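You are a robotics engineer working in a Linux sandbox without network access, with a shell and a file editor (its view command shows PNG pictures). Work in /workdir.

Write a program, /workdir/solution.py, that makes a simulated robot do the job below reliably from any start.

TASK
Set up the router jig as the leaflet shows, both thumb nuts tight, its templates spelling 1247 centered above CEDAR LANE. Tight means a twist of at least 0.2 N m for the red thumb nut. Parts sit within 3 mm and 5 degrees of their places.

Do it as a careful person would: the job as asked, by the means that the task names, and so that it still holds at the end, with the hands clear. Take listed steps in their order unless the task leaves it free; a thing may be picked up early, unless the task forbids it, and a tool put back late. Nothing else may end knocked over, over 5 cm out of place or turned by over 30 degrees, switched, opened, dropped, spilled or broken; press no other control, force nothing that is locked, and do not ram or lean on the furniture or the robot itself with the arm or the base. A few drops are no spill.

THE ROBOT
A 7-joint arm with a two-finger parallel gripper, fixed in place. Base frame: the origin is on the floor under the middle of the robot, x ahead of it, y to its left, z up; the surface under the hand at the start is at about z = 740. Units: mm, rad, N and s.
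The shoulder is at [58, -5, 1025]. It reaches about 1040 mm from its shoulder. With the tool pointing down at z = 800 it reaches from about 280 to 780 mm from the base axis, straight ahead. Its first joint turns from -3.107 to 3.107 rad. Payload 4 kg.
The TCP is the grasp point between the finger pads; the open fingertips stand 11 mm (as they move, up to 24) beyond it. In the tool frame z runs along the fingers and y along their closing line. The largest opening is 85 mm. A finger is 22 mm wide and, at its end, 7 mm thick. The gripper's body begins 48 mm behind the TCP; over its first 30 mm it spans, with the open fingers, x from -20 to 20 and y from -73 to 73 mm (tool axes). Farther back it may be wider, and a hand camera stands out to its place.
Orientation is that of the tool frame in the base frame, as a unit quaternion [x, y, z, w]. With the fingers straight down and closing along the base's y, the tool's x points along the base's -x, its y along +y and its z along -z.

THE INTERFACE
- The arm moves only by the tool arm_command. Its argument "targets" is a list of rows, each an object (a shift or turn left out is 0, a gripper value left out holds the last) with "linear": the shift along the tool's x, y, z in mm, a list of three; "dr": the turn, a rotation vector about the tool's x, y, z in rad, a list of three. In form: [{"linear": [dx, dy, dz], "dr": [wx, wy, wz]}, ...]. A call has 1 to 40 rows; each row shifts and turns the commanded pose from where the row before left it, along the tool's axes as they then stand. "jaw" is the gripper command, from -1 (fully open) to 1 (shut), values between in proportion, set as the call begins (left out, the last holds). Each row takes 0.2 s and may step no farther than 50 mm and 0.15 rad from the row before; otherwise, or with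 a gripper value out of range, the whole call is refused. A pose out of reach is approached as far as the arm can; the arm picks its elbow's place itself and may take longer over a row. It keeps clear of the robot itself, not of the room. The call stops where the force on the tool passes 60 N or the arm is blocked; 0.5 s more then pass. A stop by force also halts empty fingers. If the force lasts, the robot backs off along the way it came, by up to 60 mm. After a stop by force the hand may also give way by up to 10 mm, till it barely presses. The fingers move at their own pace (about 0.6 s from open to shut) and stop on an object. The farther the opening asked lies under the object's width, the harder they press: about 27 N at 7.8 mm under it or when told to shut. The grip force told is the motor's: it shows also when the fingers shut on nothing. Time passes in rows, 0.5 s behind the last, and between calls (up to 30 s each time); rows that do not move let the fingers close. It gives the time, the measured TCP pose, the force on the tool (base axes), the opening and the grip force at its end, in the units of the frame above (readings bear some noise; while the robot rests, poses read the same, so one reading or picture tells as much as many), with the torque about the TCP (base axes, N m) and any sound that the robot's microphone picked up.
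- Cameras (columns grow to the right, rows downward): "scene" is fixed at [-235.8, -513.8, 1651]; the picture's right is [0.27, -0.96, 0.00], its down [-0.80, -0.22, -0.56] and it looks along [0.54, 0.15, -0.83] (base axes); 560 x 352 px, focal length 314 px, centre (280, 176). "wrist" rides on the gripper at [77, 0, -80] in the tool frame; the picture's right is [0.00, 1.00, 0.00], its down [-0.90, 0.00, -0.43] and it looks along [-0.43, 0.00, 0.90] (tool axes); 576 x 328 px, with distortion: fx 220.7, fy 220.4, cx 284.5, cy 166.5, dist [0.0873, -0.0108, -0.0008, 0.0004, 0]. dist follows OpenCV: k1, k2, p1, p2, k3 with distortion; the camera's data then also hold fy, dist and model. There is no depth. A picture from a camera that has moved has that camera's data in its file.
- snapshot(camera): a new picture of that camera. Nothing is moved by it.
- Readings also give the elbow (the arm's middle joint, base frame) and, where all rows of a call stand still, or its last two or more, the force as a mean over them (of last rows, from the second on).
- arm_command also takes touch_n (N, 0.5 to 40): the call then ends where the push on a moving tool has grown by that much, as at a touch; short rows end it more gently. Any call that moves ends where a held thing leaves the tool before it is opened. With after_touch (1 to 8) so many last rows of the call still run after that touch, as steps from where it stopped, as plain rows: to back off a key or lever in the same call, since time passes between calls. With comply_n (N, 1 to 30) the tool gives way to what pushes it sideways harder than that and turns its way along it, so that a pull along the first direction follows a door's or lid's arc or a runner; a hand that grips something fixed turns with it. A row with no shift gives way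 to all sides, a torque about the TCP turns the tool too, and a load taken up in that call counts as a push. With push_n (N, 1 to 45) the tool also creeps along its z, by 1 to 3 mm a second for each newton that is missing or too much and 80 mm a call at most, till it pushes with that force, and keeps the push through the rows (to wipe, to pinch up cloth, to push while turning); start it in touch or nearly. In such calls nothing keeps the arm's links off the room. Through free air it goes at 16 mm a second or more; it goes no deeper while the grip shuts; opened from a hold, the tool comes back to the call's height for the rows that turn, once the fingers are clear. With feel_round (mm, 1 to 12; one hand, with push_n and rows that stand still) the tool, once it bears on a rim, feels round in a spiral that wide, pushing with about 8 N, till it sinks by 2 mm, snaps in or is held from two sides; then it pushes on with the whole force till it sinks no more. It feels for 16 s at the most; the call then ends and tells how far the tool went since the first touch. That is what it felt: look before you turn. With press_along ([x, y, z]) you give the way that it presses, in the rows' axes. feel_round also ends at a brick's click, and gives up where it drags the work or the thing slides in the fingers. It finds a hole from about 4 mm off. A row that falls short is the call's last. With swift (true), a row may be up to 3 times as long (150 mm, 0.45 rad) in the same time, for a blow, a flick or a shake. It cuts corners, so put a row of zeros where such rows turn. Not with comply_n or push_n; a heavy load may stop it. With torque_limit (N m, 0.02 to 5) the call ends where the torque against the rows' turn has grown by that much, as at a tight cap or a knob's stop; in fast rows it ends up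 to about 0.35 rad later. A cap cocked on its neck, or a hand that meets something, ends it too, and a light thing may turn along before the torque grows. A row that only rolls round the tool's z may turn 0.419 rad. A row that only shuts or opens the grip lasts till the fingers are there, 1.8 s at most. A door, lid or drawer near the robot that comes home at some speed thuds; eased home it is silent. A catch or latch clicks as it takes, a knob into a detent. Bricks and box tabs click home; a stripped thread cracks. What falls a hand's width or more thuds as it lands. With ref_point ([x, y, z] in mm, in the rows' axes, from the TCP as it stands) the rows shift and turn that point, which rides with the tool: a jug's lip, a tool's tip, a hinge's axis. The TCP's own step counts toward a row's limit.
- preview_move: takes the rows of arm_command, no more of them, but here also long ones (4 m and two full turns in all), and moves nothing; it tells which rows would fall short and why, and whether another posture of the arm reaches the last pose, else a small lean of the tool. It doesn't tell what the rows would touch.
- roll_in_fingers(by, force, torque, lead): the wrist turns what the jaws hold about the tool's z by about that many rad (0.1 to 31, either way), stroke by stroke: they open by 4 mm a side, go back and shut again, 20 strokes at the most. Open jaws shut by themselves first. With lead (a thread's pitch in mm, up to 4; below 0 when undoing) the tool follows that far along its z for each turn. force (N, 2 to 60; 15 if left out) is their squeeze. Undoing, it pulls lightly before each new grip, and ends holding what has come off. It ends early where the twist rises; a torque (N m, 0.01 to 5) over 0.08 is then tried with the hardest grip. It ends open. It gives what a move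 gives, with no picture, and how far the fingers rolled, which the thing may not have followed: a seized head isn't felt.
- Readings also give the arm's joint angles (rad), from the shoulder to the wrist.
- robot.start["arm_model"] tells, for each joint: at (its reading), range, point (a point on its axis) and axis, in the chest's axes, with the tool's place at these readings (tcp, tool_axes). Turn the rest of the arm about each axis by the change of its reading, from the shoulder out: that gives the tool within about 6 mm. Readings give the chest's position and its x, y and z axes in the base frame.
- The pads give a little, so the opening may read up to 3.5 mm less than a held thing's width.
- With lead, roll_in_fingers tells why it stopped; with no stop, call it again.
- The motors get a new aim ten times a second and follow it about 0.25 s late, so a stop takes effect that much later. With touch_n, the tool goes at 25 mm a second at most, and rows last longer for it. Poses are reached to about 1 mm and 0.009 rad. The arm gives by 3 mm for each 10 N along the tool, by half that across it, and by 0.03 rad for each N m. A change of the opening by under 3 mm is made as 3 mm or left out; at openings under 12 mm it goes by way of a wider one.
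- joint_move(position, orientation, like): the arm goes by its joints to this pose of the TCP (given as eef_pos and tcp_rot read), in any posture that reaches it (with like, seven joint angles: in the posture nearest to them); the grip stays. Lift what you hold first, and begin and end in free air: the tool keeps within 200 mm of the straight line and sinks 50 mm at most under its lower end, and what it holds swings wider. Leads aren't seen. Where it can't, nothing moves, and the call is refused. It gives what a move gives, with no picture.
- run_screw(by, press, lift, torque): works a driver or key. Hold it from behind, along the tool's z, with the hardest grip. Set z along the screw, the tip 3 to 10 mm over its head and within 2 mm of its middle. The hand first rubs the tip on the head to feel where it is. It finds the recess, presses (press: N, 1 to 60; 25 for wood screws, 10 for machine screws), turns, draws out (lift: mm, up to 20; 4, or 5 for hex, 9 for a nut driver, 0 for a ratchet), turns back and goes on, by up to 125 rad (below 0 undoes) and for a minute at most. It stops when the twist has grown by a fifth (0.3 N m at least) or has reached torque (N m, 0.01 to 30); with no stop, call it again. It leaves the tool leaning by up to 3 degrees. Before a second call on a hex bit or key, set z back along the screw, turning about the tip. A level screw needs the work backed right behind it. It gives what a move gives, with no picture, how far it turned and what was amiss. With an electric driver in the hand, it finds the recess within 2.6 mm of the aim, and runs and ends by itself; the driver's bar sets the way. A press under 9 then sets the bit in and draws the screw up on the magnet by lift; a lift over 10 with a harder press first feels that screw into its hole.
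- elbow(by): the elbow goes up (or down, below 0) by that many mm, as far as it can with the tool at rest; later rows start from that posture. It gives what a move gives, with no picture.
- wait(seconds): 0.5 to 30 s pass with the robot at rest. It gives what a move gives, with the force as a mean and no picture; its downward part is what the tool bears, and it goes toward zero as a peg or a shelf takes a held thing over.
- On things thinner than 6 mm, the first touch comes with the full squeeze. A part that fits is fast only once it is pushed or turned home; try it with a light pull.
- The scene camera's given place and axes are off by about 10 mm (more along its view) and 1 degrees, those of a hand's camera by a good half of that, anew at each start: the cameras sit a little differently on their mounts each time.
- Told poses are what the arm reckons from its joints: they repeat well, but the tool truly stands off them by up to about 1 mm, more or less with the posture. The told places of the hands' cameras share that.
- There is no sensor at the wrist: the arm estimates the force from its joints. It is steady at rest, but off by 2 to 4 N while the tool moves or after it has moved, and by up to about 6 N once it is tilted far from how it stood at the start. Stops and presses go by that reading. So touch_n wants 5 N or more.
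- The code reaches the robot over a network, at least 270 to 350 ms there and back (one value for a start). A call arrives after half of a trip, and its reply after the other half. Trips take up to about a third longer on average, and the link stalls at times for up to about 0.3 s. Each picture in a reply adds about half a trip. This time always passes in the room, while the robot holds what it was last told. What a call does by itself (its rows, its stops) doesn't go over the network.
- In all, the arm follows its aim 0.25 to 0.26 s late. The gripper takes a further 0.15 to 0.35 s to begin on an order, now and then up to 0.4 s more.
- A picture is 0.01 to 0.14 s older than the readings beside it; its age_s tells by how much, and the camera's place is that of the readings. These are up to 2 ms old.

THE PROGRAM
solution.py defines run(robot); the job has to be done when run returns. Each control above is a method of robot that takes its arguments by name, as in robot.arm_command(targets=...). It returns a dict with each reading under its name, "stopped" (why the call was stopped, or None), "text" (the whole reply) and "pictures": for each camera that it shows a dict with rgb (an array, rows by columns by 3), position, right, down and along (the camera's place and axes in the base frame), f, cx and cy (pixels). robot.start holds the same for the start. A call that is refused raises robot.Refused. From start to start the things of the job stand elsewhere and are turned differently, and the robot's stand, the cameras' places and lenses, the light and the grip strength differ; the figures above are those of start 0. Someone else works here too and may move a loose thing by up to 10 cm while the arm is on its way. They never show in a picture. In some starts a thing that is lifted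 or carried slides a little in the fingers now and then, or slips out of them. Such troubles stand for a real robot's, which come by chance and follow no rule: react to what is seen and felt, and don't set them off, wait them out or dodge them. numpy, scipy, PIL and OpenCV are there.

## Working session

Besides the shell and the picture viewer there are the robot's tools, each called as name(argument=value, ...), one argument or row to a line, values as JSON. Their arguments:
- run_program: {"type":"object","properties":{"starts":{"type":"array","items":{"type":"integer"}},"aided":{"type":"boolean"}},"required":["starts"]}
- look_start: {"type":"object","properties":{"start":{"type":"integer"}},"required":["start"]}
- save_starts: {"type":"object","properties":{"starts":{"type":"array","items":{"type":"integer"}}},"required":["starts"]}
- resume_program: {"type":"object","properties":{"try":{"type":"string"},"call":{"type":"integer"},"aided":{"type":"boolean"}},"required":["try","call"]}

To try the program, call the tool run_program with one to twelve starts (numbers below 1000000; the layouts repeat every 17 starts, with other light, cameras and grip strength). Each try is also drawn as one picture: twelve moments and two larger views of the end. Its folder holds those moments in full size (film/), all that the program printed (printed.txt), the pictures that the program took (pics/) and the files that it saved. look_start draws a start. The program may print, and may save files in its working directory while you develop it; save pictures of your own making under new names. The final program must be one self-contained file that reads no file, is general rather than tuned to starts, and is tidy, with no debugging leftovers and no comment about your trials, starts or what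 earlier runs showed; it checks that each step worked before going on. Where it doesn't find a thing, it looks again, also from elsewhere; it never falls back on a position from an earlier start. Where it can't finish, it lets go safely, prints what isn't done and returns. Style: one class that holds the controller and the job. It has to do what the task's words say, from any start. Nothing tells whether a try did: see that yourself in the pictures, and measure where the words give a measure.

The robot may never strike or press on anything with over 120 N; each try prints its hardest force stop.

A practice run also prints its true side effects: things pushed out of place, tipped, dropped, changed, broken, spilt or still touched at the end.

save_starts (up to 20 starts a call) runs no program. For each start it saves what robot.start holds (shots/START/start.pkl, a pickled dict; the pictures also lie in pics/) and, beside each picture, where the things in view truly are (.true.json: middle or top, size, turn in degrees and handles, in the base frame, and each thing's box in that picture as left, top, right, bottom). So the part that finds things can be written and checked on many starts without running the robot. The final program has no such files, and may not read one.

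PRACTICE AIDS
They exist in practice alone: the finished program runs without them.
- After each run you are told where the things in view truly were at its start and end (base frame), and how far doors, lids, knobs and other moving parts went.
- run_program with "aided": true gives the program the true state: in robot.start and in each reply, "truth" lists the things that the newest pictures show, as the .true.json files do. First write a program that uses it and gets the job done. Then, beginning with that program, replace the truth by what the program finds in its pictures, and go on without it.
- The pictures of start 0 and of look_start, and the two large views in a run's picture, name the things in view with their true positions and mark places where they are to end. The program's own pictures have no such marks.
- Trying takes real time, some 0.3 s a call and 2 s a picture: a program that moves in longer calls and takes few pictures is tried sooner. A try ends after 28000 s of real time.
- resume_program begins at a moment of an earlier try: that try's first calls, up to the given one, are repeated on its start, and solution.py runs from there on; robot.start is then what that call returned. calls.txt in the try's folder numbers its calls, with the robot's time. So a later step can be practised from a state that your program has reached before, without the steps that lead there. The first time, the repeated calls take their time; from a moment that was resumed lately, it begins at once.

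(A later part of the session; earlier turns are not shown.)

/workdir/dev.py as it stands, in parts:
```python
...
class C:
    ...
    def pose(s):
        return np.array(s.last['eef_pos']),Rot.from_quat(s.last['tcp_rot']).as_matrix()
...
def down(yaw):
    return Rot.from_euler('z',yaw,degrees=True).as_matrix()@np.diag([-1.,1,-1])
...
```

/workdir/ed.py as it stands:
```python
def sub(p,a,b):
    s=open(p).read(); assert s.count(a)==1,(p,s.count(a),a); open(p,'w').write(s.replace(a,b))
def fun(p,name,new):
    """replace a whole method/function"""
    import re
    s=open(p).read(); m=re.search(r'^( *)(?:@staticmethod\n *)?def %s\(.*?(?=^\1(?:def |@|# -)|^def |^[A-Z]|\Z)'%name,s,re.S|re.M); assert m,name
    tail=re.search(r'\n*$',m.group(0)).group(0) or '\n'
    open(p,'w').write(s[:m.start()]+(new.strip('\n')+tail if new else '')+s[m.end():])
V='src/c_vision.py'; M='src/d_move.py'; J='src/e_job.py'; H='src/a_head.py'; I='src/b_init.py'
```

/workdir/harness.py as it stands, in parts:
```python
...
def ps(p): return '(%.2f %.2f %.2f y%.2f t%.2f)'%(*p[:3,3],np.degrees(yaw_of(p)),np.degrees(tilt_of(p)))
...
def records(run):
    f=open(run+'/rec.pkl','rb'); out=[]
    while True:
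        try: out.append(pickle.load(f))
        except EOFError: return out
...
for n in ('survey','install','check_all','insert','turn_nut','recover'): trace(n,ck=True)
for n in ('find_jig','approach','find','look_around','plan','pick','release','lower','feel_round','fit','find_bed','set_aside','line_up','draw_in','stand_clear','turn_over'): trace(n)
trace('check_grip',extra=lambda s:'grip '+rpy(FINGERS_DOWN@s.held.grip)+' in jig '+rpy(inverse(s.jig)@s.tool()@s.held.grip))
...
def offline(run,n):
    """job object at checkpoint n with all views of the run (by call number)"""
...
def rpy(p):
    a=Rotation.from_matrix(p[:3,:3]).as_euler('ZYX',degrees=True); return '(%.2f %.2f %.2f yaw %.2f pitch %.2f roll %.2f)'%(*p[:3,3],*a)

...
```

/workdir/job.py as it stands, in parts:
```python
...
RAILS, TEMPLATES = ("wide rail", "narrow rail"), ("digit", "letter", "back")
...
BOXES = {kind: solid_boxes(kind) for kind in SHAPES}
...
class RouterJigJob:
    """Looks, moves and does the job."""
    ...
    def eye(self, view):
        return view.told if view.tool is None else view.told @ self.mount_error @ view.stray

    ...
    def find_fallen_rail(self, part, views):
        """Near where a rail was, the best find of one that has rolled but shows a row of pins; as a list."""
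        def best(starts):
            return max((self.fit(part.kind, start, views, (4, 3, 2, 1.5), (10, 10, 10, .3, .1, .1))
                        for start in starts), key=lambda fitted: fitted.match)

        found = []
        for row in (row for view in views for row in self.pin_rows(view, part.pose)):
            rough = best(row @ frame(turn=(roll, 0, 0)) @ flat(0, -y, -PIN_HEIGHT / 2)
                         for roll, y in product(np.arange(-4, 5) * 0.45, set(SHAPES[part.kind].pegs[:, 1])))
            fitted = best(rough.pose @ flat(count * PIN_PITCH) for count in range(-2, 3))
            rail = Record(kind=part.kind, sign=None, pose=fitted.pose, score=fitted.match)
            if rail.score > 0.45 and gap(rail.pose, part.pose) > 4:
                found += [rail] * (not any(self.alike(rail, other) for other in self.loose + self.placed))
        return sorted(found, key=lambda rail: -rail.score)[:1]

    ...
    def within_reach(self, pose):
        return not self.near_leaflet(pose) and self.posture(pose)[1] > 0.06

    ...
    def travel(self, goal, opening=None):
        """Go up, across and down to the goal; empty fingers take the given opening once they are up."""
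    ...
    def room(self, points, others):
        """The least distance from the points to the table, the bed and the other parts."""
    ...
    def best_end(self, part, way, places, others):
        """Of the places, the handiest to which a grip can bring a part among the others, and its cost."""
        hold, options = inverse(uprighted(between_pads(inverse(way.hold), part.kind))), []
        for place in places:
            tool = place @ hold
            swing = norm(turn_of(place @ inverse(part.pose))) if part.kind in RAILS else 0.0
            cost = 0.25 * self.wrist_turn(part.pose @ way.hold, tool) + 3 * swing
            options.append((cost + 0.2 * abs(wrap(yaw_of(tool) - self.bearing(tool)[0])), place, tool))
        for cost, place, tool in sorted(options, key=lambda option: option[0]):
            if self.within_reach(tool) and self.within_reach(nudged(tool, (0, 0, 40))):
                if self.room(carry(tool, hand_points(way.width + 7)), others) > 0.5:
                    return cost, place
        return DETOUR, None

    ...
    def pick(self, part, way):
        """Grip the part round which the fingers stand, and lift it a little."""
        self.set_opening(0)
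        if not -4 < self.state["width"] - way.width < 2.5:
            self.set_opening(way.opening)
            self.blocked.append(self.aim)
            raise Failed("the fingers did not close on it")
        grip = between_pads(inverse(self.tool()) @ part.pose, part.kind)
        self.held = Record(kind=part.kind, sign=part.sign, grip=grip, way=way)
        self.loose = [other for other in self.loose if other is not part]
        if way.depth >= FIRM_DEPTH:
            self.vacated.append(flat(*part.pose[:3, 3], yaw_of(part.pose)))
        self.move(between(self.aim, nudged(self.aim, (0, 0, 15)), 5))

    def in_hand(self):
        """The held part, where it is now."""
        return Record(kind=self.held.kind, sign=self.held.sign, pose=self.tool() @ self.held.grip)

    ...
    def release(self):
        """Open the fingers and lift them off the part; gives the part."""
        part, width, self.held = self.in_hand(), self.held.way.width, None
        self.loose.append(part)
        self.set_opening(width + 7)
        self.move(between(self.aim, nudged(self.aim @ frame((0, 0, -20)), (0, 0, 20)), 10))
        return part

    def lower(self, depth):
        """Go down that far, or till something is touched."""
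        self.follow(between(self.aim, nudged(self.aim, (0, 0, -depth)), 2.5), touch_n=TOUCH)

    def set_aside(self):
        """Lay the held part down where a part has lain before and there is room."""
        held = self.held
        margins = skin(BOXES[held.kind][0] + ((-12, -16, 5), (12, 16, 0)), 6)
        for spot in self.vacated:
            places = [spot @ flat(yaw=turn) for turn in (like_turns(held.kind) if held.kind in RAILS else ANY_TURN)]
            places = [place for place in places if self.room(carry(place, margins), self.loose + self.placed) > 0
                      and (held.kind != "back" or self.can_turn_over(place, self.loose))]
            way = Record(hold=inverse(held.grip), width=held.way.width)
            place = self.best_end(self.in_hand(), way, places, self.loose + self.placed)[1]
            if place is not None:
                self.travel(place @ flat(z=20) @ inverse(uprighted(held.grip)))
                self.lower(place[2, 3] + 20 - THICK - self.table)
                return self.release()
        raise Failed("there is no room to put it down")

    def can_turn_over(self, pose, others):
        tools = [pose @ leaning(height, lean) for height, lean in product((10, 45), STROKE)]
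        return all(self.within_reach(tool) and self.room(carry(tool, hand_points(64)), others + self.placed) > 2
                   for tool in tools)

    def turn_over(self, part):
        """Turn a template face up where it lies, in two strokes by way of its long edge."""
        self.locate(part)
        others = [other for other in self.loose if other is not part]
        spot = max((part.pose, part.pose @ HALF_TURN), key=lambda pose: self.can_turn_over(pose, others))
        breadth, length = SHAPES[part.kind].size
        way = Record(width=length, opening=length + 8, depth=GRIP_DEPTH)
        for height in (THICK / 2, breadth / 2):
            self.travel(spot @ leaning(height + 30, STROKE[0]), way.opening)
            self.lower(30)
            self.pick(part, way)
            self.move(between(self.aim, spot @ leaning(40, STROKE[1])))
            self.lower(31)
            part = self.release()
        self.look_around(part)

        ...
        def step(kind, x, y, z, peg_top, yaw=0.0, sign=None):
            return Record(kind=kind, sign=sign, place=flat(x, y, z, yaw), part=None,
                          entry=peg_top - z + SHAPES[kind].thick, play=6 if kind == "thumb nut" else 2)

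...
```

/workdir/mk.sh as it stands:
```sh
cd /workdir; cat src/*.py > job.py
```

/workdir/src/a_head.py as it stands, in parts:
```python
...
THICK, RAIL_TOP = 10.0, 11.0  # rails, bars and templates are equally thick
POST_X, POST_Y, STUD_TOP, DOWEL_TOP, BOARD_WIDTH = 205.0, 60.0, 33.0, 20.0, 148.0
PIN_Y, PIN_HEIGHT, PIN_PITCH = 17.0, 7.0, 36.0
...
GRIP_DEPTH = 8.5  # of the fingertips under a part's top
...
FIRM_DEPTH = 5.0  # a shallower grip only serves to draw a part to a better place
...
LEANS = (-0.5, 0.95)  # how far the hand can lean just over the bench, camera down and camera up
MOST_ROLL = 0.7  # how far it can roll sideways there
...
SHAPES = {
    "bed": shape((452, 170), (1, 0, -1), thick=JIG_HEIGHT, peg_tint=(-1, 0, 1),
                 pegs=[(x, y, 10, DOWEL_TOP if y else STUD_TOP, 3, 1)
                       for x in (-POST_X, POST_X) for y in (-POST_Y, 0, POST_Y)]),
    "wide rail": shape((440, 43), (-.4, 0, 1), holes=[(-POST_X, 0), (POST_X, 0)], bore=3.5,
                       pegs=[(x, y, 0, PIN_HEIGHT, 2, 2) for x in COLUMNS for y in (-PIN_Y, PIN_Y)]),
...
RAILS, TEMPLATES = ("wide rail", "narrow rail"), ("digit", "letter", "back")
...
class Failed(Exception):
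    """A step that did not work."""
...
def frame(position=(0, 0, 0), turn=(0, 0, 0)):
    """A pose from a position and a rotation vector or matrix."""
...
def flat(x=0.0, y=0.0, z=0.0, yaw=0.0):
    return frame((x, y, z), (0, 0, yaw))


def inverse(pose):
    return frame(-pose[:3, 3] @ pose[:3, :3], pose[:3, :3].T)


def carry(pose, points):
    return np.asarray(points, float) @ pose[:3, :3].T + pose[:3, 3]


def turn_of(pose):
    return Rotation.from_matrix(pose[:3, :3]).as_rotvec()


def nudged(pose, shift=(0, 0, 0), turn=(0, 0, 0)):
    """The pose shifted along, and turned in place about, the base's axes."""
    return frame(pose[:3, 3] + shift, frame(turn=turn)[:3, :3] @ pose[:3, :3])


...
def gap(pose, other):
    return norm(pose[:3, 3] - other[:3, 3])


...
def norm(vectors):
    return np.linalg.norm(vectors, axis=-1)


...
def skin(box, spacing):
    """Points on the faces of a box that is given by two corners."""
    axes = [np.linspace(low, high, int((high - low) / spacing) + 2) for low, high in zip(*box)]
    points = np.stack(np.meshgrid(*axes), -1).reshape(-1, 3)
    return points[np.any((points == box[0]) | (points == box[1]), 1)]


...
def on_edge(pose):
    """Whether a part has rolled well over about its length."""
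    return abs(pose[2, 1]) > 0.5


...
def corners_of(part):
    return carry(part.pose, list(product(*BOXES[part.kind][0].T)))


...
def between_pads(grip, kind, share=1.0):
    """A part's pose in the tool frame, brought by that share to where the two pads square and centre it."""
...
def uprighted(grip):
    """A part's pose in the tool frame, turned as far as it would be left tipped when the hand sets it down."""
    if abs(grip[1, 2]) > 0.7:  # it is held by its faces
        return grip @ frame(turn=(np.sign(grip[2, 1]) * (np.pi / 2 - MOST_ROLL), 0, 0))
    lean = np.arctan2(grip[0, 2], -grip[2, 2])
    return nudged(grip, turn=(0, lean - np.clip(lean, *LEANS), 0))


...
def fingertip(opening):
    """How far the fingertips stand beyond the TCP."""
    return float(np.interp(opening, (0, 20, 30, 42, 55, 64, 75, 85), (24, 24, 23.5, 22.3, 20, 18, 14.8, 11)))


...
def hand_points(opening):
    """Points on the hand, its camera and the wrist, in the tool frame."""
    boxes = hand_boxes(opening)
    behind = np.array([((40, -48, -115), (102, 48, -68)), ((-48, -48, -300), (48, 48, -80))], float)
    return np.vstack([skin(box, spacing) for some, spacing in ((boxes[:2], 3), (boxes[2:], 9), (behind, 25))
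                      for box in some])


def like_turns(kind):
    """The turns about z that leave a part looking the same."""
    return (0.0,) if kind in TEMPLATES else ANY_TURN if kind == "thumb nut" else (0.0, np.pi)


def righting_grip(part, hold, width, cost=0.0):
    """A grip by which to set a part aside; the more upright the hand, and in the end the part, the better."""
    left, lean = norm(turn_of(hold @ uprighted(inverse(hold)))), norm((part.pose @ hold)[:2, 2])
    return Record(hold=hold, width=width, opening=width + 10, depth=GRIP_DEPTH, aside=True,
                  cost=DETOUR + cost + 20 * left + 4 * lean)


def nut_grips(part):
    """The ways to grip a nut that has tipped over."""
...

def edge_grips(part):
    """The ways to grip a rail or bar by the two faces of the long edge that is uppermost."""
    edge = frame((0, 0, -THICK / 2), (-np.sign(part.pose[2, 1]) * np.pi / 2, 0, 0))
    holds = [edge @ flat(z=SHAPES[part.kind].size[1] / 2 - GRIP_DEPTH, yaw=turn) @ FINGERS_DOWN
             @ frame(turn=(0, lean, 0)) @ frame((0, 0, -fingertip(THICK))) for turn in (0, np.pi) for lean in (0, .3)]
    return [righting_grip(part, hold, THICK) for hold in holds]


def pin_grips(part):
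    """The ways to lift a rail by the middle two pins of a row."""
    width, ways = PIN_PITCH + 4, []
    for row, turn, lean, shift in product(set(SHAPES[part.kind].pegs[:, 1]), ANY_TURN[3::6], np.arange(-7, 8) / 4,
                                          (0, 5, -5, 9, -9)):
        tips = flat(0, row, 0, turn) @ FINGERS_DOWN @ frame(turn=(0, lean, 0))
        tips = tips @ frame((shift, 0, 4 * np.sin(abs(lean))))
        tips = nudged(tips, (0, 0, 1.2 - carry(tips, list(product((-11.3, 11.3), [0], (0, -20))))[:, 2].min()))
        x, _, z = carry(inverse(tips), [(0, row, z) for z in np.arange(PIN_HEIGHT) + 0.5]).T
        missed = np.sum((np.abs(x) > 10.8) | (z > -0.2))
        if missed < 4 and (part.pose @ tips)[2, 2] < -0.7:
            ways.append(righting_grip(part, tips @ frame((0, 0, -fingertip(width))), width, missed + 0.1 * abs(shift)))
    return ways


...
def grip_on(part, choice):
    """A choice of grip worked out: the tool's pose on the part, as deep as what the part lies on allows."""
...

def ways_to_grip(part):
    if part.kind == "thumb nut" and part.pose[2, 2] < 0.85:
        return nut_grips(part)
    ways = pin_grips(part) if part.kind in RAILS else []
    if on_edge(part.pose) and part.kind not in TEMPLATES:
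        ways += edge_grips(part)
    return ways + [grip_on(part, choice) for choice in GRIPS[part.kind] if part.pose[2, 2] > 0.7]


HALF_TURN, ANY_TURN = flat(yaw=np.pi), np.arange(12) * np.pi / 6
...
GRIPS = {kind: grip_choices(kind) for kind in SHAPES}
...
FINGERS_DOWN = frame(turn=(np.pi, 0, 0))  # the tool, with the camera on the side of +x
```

```bash
cd /workdir && cat > t50.py <<'E'
import sys
from harness import *
for run,n in (('031_start301',90),('031_start310',78),('031_start307',386)):
    j,V=offline(run,n); j.troubles=(Failed,)
    R=records('runs/'+run); j.state=R[n][2]
    held=j.held; print(run,held.kind,rpy(held.grip),[ (p.kind,rpy(inverse(j.jig)@p.pose)) for p in j.loose if p.kind in RAILS])
    margins = skin(BOXES[held.kind][0] + ((-12, -16, 5), (12, 16, 0)), 6)
    for spot in j.vacated:
        for t in (0,np.pi):
            place=spot@flat(yaw=t); hold=inverse(uprighted(between_pads(held.grip,held.kind))); tool=place@hold
            print('  ',rpy(inverse(j.jig)@place),'room %.1f'%j.room(carry(place,margins),j.loose+j.placed),j.within_reach(tool),j.within_reach(nudged(tool,(0,0,40))),'%.1f'%j.room(carry(tool,hand_points(held.way.width+7)),j.loose+j.placed),ps(tool))
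E
python t50.py
```

```text
031_start301 wide rail (17.01 -0.00 24.00 yaw -90.00 pitch -0.00 roll 179.91) [('narrow rail', '(14.17 -123.17 -12.27 yaw -179.81 pitch 0.01 roll 0.00)'), ('narrow rail', '(14.50 -224.99 -12.07 yaw -179.99 pitch 0.01 roll -0.00)')]
   (14.17 -174.28 -12.11 yaw -179.82 pitch 0.01 roll -0.01) room 5.5 False False 31.0 (291.33 -36.40 791.01 y0.19 t179.91)
   (14.17 -174.28 -12.11 yaw 0.18 pitch -0.01 roll 0.01) room 5.5 False False 31.0 (325.28 -36.29 791.01 y-179.81 t179.91)
   (13.06 -41.53 20.61 yaw 179.97 pitch 0.01 roll -0.01) room -1.2 True True 22.9 (424.08 -35.21 823.71 y-0.02 t179.91)
   (13.06 -41.53 20.61 yaw -0.03 pitch -0.01 roll 0.01) room -1.2 False False 22.9 (458.03 -35.23 823.71 y179.98 t179.91)
031_start310 wide rail (0.20 -5.00 36.73 yaw 180.00 pitch -0.04 roll -90.00) [('narrow rail', '(14.02 -224.85 -13.06 yaw 179.29 pitch 0.01 roll 0.00)'), ('narrow rail', '(15.03 -122.80 -11.70 yaw -0.59 pitch -0.01 roll -0.00)')]
   (14.37 -174.34 -11.61 yaw -0.56 pitch -0.01 roll -0.00) room 5.5 True True -3.9 (336.36 63.10 792.06 y89.52 t139.89)
   (14.37 -174.34 -11.61 yaw 179.44 pitch 0.01 roll 0.00) room 5.5 False False 4.8 (281.40 63.94 792.06 y-90.48 t139.89)
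   (7.49 -153.41 -0.08 yaw -0.04 pitch -0.01 roll -0.00) room -0.4 True True -4.6 (357.28 70.24 803.60 y90.04 t139.89)
   (7.49 -153.41 -0.08 yaw 179.96 pitch 0.01 roll 0.00) room -0.4 False False 8.5 (302.31 70.58 803.60 y-89.96 t139.89)
031_start307 narrow rail (-11.70 -0.00 24.13 yaw -90.00 pitch -0.00 roll -137.11) [('narrow rail', '(-5.45 -174.28 -12.23 yaw -179.30 pitch 0.05 roll 0.01)')]
   (-4.89 -174.22 -9.57 yaw 0.57 pitch -0.05 roll -0.01) room -2.3 False False 2.6 (317.95 83.76 790.87 y-179.39 t137.11)
   (-4.89 -174.22 -9.57 yaw -179.43 pitch 0.05 roll 0.01) room -2.3 False False 2.6 (302.26 83.60 790.87 y0.61 t137.11)
   (-9.41 -102.28 10.90 yaw 0.14 pitch -0.05 roll -0.01) room 5.7 False False 15.0 (389.88 88.26 811.36 y-179.82 t137.11)
   (-9.41 -102.28 10.90 yaw -179.86 pitch 0.05 roll 0.01) room 5.7 False False 16.8 (374.19 88.21 811.36 y0.18 t137.11)
   (-3.33 -224.55 -10.69 yaw -179.33 pitch 0.05 roll 0.01) room 24.0 False False 31.0 (251.93 81.99 789.75 y0.71 t137.11)
   (-3.33 -224.55 -10.69 yaw 0.67 pitch -0.05 roll -0.01) room 24.0 False False 31.0 (267.62 82.19 789.75 y-179.29 t137.11)
   (-23.74 -42.46 13.72 yaw -179.33 pitch 0.05 roll 0.01) room -2.8 False False 15.7 (434.00 102.50 814.20 y0.71 t137.11)
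   (-23.74 -42.46 13.72 yaw 0.67 pitch -0.05 roll -0.01) room -2.8 False False 15.7 (449.70 102.70 814.20 y-179.29 t137.11)
   (-5.06 -123.09 -10.20 yaw 0.59 pitch -0.05 roll -0.01) room 4.8 False False 13.9 (369.08 83.97 790.25 y-179.38 t137.11)
   (-5.06 -123.09 -10.20 yaw -179.41 pitch 0.05 roll 0.01) room 4.8 False False 31.5 (353.39 83.80 790.25 y0.62 t137.11)
   (-4.99 -103.01 -26.10 yaw 0.31 pitch -0.05 roll -0.01) room -7.1 False False -4.9 (389.16 83.89 774.35 y-179.65 t137.11)
   (-4.99 -103.01 -26.10 yaw -179.69 pitch 0.05 roll 0.01) room -7.1 False False 2.6 (373.47 83.80 774.35 y0.35 t137.11)
   (-9.05 -102.89 -25.61 yaw 0.17 pitch -0.05 roll -0.01) room -7.6 False False -4.5 (389.28 87.93 774.85 y-179.79 t137.11)
   (-9.05 -102.89 -25.61 yaw -179.83 pitch 0.05 roll 0.01) room -7.6 False False 2.6 (373.58 87.87 774.85 y0.21 t137.11)
   (-11.77 -107.54 -24.66 yaw 0.26 pitch -0.05 roll -0.01) room -8.5 False False -0.5 (384.63 90.66 775.80 y-179.70 t137.11)
   (-11.77 -107.54 -24.66 yaw -179.74 pitch 0.05 roll 0.01) room -8.5 False False 5.5 (368.93 90.57 775.80 y0.30 t137.11)
```

```bash
cd /workdir && python - <<'E'
from ed import *
fun(H,'uprighted','''
def uprighted(grip, kind):
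    """A part's pose in the tool frame, turned as far as it would be left tipped when the hand sets it down."""
    if abs(grip[1, 2]) > 0.7:  # it is held by its faces, and will fall flat about its far edge
        side = np.sign(grip[2, 1])
        edge = np.array([0, side * SHAPES[kind].size[1] / 2, -THICK])
        return grip @ frame(edge, (side * (np.pi / 2 - MOST_ROLL), 0, 0)) @ frame(-edge)
    lean = np.arctan2(grip[0, 2], -grip[2, 2])
    return nudged(grip, turn=(0, lean - np.clip(lean, *LEANS), 0))
''')
sub(H,"left, lean = norm(turn_of(hold @ uprighted(inverse(hold)))), norm((part.pose @ hold)[:2, 2])",
      "left, lean = norm(turn_of(hold @ uprighted(inverse(hold), part.kind))), norm((part.pose @ hold)[:2, 2])")
fun(H,'edge_grips','''
def edge_grips(part):
    """The ways to grip a rail or bar by the two faces of the long edge that is uppermost."""
    edge = frame((0, 0, -THICK / 2), (-np.sign(part.pose[2, 1]) * np.pi / 2, 0, 0))
    return [righting_grip(part, edge @ flat(0, shift, SHAPES[part.kind].size[1] / 2 - depth, turn) @ FINGERS_DOWN
                          @ frame(turn=(0, lean, 0)) @ frame((0, 0, -fingertip(THICK))), THICK, abs(shift) / 2 - depth)
            for turn, lean, shift, depth in product((0, np.pi), (0, .3), (0, 4, -4), (8, 6))]
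''')
fun(H,'pin_grips','''
def pin_grips(part):
    """The ways to lift a rail by the middle two pins of a row."""
    width = PIN_PITCH + 4
    return [righting_grip(part, flat(0, row + shift, 1.2, turn) @ FINGERS_DOWN @ frame((0, 0, -fingertip(width))),
                          width, 0.1 * abs(shift))
            for row, turn, shift in product(set(SHAPES[part.kind].pegs[:, 1]), ANY_TURN[3::6], (0, 4, -4, 8, -8))]
''')
fun(H,'ways_to_grip','''
def ways_to_grip(part):
    if part.kind == "thumb nut" and part.pose[2, 2] < 0.85:
        return nut_grips(part)
    ways = edge_grips(part) if on_edge(part.pose) and part.kind not in TEMPLATES else []
    if part.pose[2, 2] > 0.65:
        ways += [grip_on(part, choice) for choice in GRIPS[part.kind]] + pin_grips(part) * (part.kind in RAILS)
    return ways
''')
sub(J,"inverse(uprighted(between_pads(inverse(way.hold), part.kind))), []","inverse(uprighted(between_pads(inverse(way.hold), part.kind), part.kind)), []")
sub(J,"        if way.depth >= FIRM_DEPTH:\n            self.vacated","        if not way.aside:\n            self.vacated")
sub(J,"way = Record(width=length, opening=length + 8, depth=GRIP_DEPTH)","way = Record(width=length, opening=length + 8, depth=GRIP_DEPTH, aside=True)")
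fun(J,'set_aside','''
    def set_aside(self):
        """Lay the held part down where a part has lain before and there is room, or else between the bed's posts."""
        held, others = self.held, self.loose + self.placed
        lanes = [(self.jig @ flat(0, y, THICK), 4) for y in (-42, -30)]
        for spot, margin in [(spot, 14) for spot in self.vacated] + lanes:
            margins = skin(BOXES[held.kind][0] + ((-margin, -margin, 5), (margin, margin, 0)), 4)
            places = [spot @ flat(yaw=turn) for turn in (like_turns(held.kind) if held.kind in RAILS else ANY_TURN)]
            places = [place for place in places if self.room(carry(place, margins), others) > 0
                      and (held.kind != "back" or self.can_turn_over(place, self.loose))]
            way = Record(hold=inverse(held.grip), width=held.way.width)
            place = self.best_end(self.in_hand(), way, places, others)[1]
            if place is not None:
                self.travel(place @ flat(z=20) @ inverse(uprighted(held.grip, held.kind)))
                self.lower(place[2, 3] + 20 - THICK - self.table)
                return self.release()
        raise Failed("there is no room to put it down")
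''')
sub(V,"""            if rail.score > 0.45 and gap(rail.pose, part.pose) > 4:
""","""            resting = corners_of(rail)[:, 2].min() < self.jig[2, 3] + DOWEL_TOP
            if rail.score > 0.45 and resting and gap(rail.pose, part.pose) > 4:
""")
E
sh mk.sh; grep -n "uprighted" src/*.py | cut -c1-100; cat t49.py | head -40
```

```text
src/a_head.py:311:def uprighted(grip, kind):
src/a_head.py:364:    left, lean = norm(turn_of(hold @ uprighted(inverse(hold), part.kind))), norm((
src/e_job.py:19:        hold, options = inverse(uprighted(between_pads(inverse(way.hold), part.kind)
src/e_job.py:180:                self.travel(place @ flat(z=20) @ inverse(uprighted(held.grip, held.
from cases import *
import sys,time,job
from multiprocessing import Pool
def one(name):
    j,V=load(name,4); part=j.in_hand(); j.held=None; views=list(V.values()); j.look_twice=lambda *a:views[:2]; j.loose=[p for p in j.loose if abs((inverse(j.jig)@p.pose)[0,3])<100 or p.kind not in RAILS]; j.look_around(part)
    s=name
    for r in [p for p in j.loose if p.kind==part.kind and gap(p.pose,part.pose)<170]:
        s+='\n   '+rpy(inverse(j.jig)@r.pose)
        f=j.measure(r.kind,r.pose,views[2:]); s+='\n     near %s m%.2f sc%.2f'%(rpy(inverse(j.jig)@f.pose),f.match,f.score)
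        try:
            t=time.time(); w=j.plan(r,j.jig@flat(0,60*(r.kind!='wide rail'),11)); tool=r.pose@w.hold
            s+='\n     w%.0f cost %.1f room %.1f aside %d tool %s left %.0f %.1fs'%(w.width,w.cost,j.room(carry(tool,hand_points(w.opening)),[o for o in j.loose+j.placed if o is not r]),w.aside,rpy(inverse(j.jig)@tool@FINGERS_DOWN),np.degrees(norm(turn_of(w.hold@uprighted(inverse(w.hold))))),time.time()-t)
        except Failed as e: s+=' '+str(e)
    return s
if __name__=='__main__': print('\n'.join(Pool(2).map(one,sys.argv[1:])))
```

```bash
cd /workdir && python - <<'E'
from ed import *
sub(H,"""    ways = edge_grips(part) if on_edge(part.pose) and part.kind not in TEMPLATES else []
    if part.pose[2, 2] > 0.65:
        ways += [grip_on(part, choice) for choice in GRIPS[part.kind]] + pin_grips(part) * (part.kind in RAILS)
    return ways
""","""    ways = edge_grips(part) if on_edge(part.pose) and part.kind not in TEMPLATES else []
    if ways and part.pose[2, 2] < 0.65:
        return ways
    if part.kind in RAILS:
        ways += pin_grips(part)
    return ways + [grip_on(part, choice) for choice in GRIPS[part.kind]]
""")
E
sh mk.sh; sed -i 's/uprighted(inverse(w.hold))/uprighted(inverse(w.hold),r.kind)/' t49.py; cat cases.py; python t49.py 300_157 301_151 304_58 306_188 308_54 309_58 310_133 311_106 347_82 351_58 354_114 382_82 340_124 2>&1 | cut -c1-150
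```

```text
"""small files with the job's state and the pictures after a drop"""
import sys,glob,re
from harness import *
def stream(run):
    f=open('runs/'+run+'/rec.pkl','rb')
    while True:
        try: yield pickle.load(f)
        except EOFError: return
def make(run,n,upto=125):
    run=glob.glob('runs/%s_start%s'%tuple(run.split('_')))[0][5:]
    first=int(open('runs/%s/log.txt'%run).read().split('#')[1].split()[0])-1
    ck=max(k for k in (int(re.findall(r'ck_(\d+)',f)[0]) for f in glob.glob('runs/%s/ck_*'%run)) if k<=n)
    P={}
    for i,(name,k,r) in enumerate(stream(run)):
        if name=='snapshot':
            if n<=i+first<=n+upto and 'wrist' in r['pictures']:
                p=dict(r['pictures']['wrist']); p['rgb']=np.asarray(p['rgb'],np.uint8); P[i+first]=(p,st['width'])
        else:
            st=r
            if i+first<=n: st0={k:v for k,v in r.items() if k!='pictures'}
    pickle.dump((pickle.load(open('runs/%s/ck_%d.pkl'%(run,ck),'rb')),st0,P),open('cases/%s_%d.pkl'%(run[9:],n),'wb'))
def load(name,upto=1000):
    d,st,P=pickle.load(open('cases/%s.pkl'%name,'rb')); j=RouterJigJob.__new__(RouterJigJob); j.lost=set(); vars(j).update(d); j.state=st
    return j,{k:j.view_of(*p) for k,p in list(P.items())[:upto]}
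def crop(j,v,p,s=150,z=2,tag=''):
    px=j.project(v,carry(j.jig,p)); im=(255*(np.clip(v.image[:,:,::-1],0,255)/255)**0.75).astype(np.uint8)
    im=cv2.resize(cv2.getRectSubPix(im,(s,s),tuple(map(float,px))),None,fx=z,fy=z,interpolation=cv2.INTER_CUBIC)
    cv2.putText(im,tag,(5,22),0,0.7,(0,255,255),2); return im
if __name__=='__main__':
    for a in sys.argv[1:]: r,n=a.split(':'); make(r,int(n))
300_157
   (-4.70 15.90 26.86 yaw -0.30 pitch 0.62 roll -46.22)
     near (-4.61 14.55 24.88 yaw 0.03 pitch 0.21 roll -58.92) m0.49 sc0.42
     w10 cost 23.7 room 2.7 aside 1 tool (-11.71 0.04 42.07 yaw -12.35 pitch -11.71 roll 44.95) left 50 0.1s
301_151
   (12.59 31.26 11.57 yaw 179.86 pitch -0.06 roll 100.16)
     near (12.27 32.00 9.53 yaw 179.80 pitch -0.09 roll 93.58) m0.59 sc0.79
     w10 cost 21.3 room 1.6 aside 1 tool (12.60 26.46 35.80 yaw 179.86 pitch -0.06 roll 10.16) left 50 0.0s
304_58
   (48.46 -88.85 4.04 yaw 0.27 pitch 0.89 roll 95.33)
     near (47.67 -85.94 11.99 yaw 0.10 pitch 0.13 roll 99.19) m0.47 sc0.17
     w10 cost 17.8 room 16.1 aside 1 tool (49.03 -87.35 41.84 yaw -179.73 pitch -0.89 roll -5.33) left 50 0.0s
306_188
   (0.46 38.02 10.67 yaw 1.88 pitch -0.02 roll -0.00)
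     near (0.76 38.18 10.97 yaw 1.85 pitch -0.02 roll -0.00) m0.81 sc0.95
     w40 cost 8.4 room 3.5 aside 1 tool (0.45 38.02 34.37 yaw 91.88 pitch 0.00 roll -0.02) left 0 0.2s
   (1.14 -16.35 27.62 yaw 0.07 pitch -0.02 roll -0.00)
     near (1.53 -16.10 27.95 yaw 0.02 pitch -0.02 roll 0.00) m0.75 sc0.79
     w14 cost 0.3 room 7.8 aside 0 tool (1.14 -16.35 43.12 yaw 0.07 pitch -0.02 roll -0.00) left 0 0.0s
308_54
   (-9.99 -81.83 -20.75 yaw -179.99 pitch -0.12 roll 70.36)
     near (-8.89 -88.60 -21.97 yaw -179.99 pitch -0.05 roll 82.38) m0.49 sc0.98
     w10 cost 38.9 room -4.0 aside 1 tool (-9.92 -99.81 14.77 yaw 0.01 pitch 0.12 roll 19.64) left 50 0.1s
309_58
   (11.81 -171.14 -11.98 yaw 2.72 pitch -0.02 roll -0.00)
     near (11.64 -171.07 -12.03 yaw 2.70 pitch -0.01 roll 1.98) m0.82 sc0.99
     w40 cost 8.4 room 2.6 aside 1 tool (11.00 -154.16 11.72 yaw 92.72 pitch 0.00 roll -0.02) left 0 0.2s
310_133
   (11.84 -103.10 -28.37 yaw -0.11 pitch 0.02 roll -16.68)
     near (12.27 -102.76 -28.26 yaw -0.24 pitch 0.02 roll -0.00) m0.54 sc0.62
     w40 cost 11.3 room 1.7 aside 1 tool (11.85 -103.96 -3.37 yaw 89.90 pitch 16.68 roll 0.03) left 0 0.5s
   (-19.94 -38.53 8.70 yaw -179.49 pitch -0.08 roll -82.52)
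     near (-20.04 -38.46 7.39 yaw -179.60 pitch -0.04 roll -87.93) m0.55 sc0.78
     w10 cost 28.4 room -0.8 aside 1 tool (-19.95 -34.55 31.37 yaw 0.51 pitch 0.08 roll -7.48) left 50 0.1s
311_106
   (-0.24 37.67 9.28 yaw -179.68 pitch 0.07 roll -82.66)
     near (0.22 37.59 7.76 yaw -179.68 pitch -0.03 roll -84.68) m0.69 sc0.98
     w10 cost 17.9 room 4.0 aside 1 tool (-0.31 45.57 31.45 yaw 0.32 pitch -0.07 roll -7.34) left 50 0.0s
347_82
   (-12.36 -242.37 -12.41 yaw -2.48 pitch -0.02 roll -0.00)
     near (-13.11 -242.13 -11.92 yaw -2.41 pitch -0.01 roll 0.00) m0.80 sc0.91
     w14 cost 0.6 room 19.4 aside 0 tool (-12.37 -242.37 3.09 yaw 177.52 pitch 0.02 roll 0.00) left 0 0.0s
351_58
   (-7.80 -107.73 -15.01 yaw 179.95 pitch 0.02 roll -42.16)
     near (-1.77 -107.41 -15.85 yaw 179.68 pitch 2.93 roll -41.32) m0.54 sc0.48
     w43 cost 40.8 room -5.0 aside 1 tool (-21.20 -122.09 0.86 yaw -27.09 pitch -26.67 roll 48.69) left 0 0.4s
354_114
   (-12.66 -7.95 25.44 yaw -179.95 pitch 0.16 roll 37.58)
     near (-12.66 -7.95 25.44 yaw -179.95 pitch 0.03 roll -0.00) m0.00 sc0.00
     w14 cost 16.7 room 2.9 aside 1 tool (-12.71 -2.74 43.69 yaw -179.95 pitch 0.16 roll 20.39) left 0 0.1s
382_82
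   (4.45 34.32 11.44 yaw -179.97 pitch 0.22 roll 115.59)
     near (4.77 36.86 7.93 yaw 179.98 pitch -0.06 roll 90.73) m0.70 sc0.98
     w10 cost 19.8 room 1.9 aside 1 tool (-2.73 39.28 33.35 yaw 7.65 pitch -15.68 roll -26.66) left 50 0.0s
340_124
   (0.91 -35.82 11.03 yaw 179.86 pitch 0.00 roll -0.00)
     near (0.50 -35.19 11.18 yaw 179.85 pitch 0.00 roll -0.00) m0.70 sc0.96
     w40 cost 8.4 room 3.7 aside 1 tool (0.91 -35.82 34.73 yaw 89.86 pitch -0.00 roll -0.00) left 0 0.3s
```

```bash
cd /workdir && python - <<'E'
from ed import *
fun(H,'pin_grips','''
def pin_grips(part):
    """The ways to lift a rail by the middle two pins of a row; a leaning hand takes them with its lower corner."""
    width, ways = PIN_PITCH + 4, []
    slants = [(0, shift) for shift in (0, 4, -4, 8, -8)] + [(lean, 7 * np.sign(lean)) for lean in (.3, -.3, .6, -.6)]
    for row, turn, (lean, shift) in product(set(SHAPES[part.kind].pegs[:, 1]), ANY_TURN[3::6], slants):
        tips = flat(0, row, 1.2 + (11.3 - abs(shift)) * np.sin(abs(lean)), turn) @ FINGERS_DOWN
        hold = tips @ frame(turn=(0, lean, 0)) @ frame((-shift, 0, -fingertip(width)))
        ways.append(righting_grip(part, hold, width, 0.1 * abs(shift) + 6 * abs(lean)))
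    return ways
''')
E
sh mk.sh; python - <<'E'
from job import *
p=Record(kind='narrow rail',pose=np.eye(4))
for w in pin_grips(p)[:9]:
    c=carry(w.hold,[(-11.3,20,fingertip(40)),(11.3,20,fingertip(40))]); print(np.round(c[:,1:],1).tolist(),round(w.cost,1))
E
```

```text
[[-11.3, 1.2], [11.3, 1.2]] 8.0
[[-15.3, 1.2], [7.3, 1.2]] 8.4
[[-7.3, 1.2], [15.3, 1.2]] 8.4
[[-19.3, 1.2], [3.3, 1.2]] 8.8
[[-3.3, 1.2], [19.3, 1.2]] 8.8
[[-17.5, -2.9], [4.1, 3.7]] 11.7
[[-4.1, 3.7], [17.5, -2.9]] 11.7
[[-15.1, -6.7], [3.5, 6.1]] 14.6
[[-3.5, 6.1], [15.1, -6.7]] 16.6
```

```bash
cd /workdir && python - <<'E'
from ed import *
sub(H,"frame((-shift, 0, -fingertip(width)))\n        ways.append","frame((shift, 0, -fingertip(width)))\n        ways.append")
E
sh mk.sh; python - <<'E'
from job import *
p=Record(kind='narrow rail',pose=np.eye(4))
for w in pin_grips(p)[5:9]:
    c=carry(w.hold,[(-11.3,20,fingertip(40)),(11.3,20,fingertip(40))]); print(np.round(c[:,1:],1).tolist(),round(w.cost,1))
E
python t49.py 351_58 310_133 | cut -c1-150
cat > stress3.py <<'E'
"""dev only: lets rails and bars fall on the way, once each"""
from stress import *
class Strips(Stress):
    other=0; skip=(); times={'wide rail':1,'narrow rail':1,'clamp bar':1}; search=True
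    def steps(s): return [x for x in RouterJigJob.steps() if not x.sign and x.kind!='thumb nut']
    def check_all(s,steps): pass
    def install(s,step):
        s.left=s.times[step.kind]; super().install(step)
    def line_up(s,target,entry):
        s.todrop=s.left>0; s.left-=1
        super().line_up(target,entry)
    def look_over(s,*a,**k):
        s.looks=getattr(s,'looks',0)+1
        if s.looks>60: raise Failed('enough')
        return super().look_over(*a,**k)
    def pick(s,*a):
        s.looks=40; return super().pick(*a)
E
```

```text
[[-4.1, 1.2], [17.5, 7.9]] 11.7
[[-17.5, 7.9], [4.1, 1.2]] 11.7
[[-3.5, 1.2], [15.1, 14.0]] 14.6
[[-15.1, 14.0], [3.5, 1.2]] 16.6
351_58
   (-7.80 -107.73 -15.01 yaw 179.95 pitch 0.02 roll -42.16)
     near (-1.77 -107.41 -15.85 yaw 179.68 pitch 2.93 roll -41.32) m0.54 sc0.48
     w40 cost 13.5 room 8.5 aside 1 tool (-7.81 -107.55 20.43 yaw -90.05 pitch 7.78 roll 0.02) left 0 0.2s
310_133
   (11.84 -103.10 -28.37 yaw -0.11 pitch 0.02 roll -16.68)
     near (12.27 -102.76 -28.26 yaw -0.24 pitch 0.02 roll -0.00) m0.54 sc0.62
     w40 cost 11.3 room 1.7 aside 1 tool (11.85 -103.96 -3.37 yaw 89.90 pitch 16.68 roll 0.03) left 0 0.4s
   (-19.94 -38.53 8.70 yaw -179.49 pitch -0.08 roll -82.52)
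     near (-20.04 -38.46 7.39 yaw -179.60 pitch -0.04 roll -87.93) m0.55 sc0.78
     w10 cost 28.4 room -0.8 aside 1 tool (-19.95 -34.55 31.37 yaw 0.51 pitch 0.08 roll -7.48) left 50 0.1s
```

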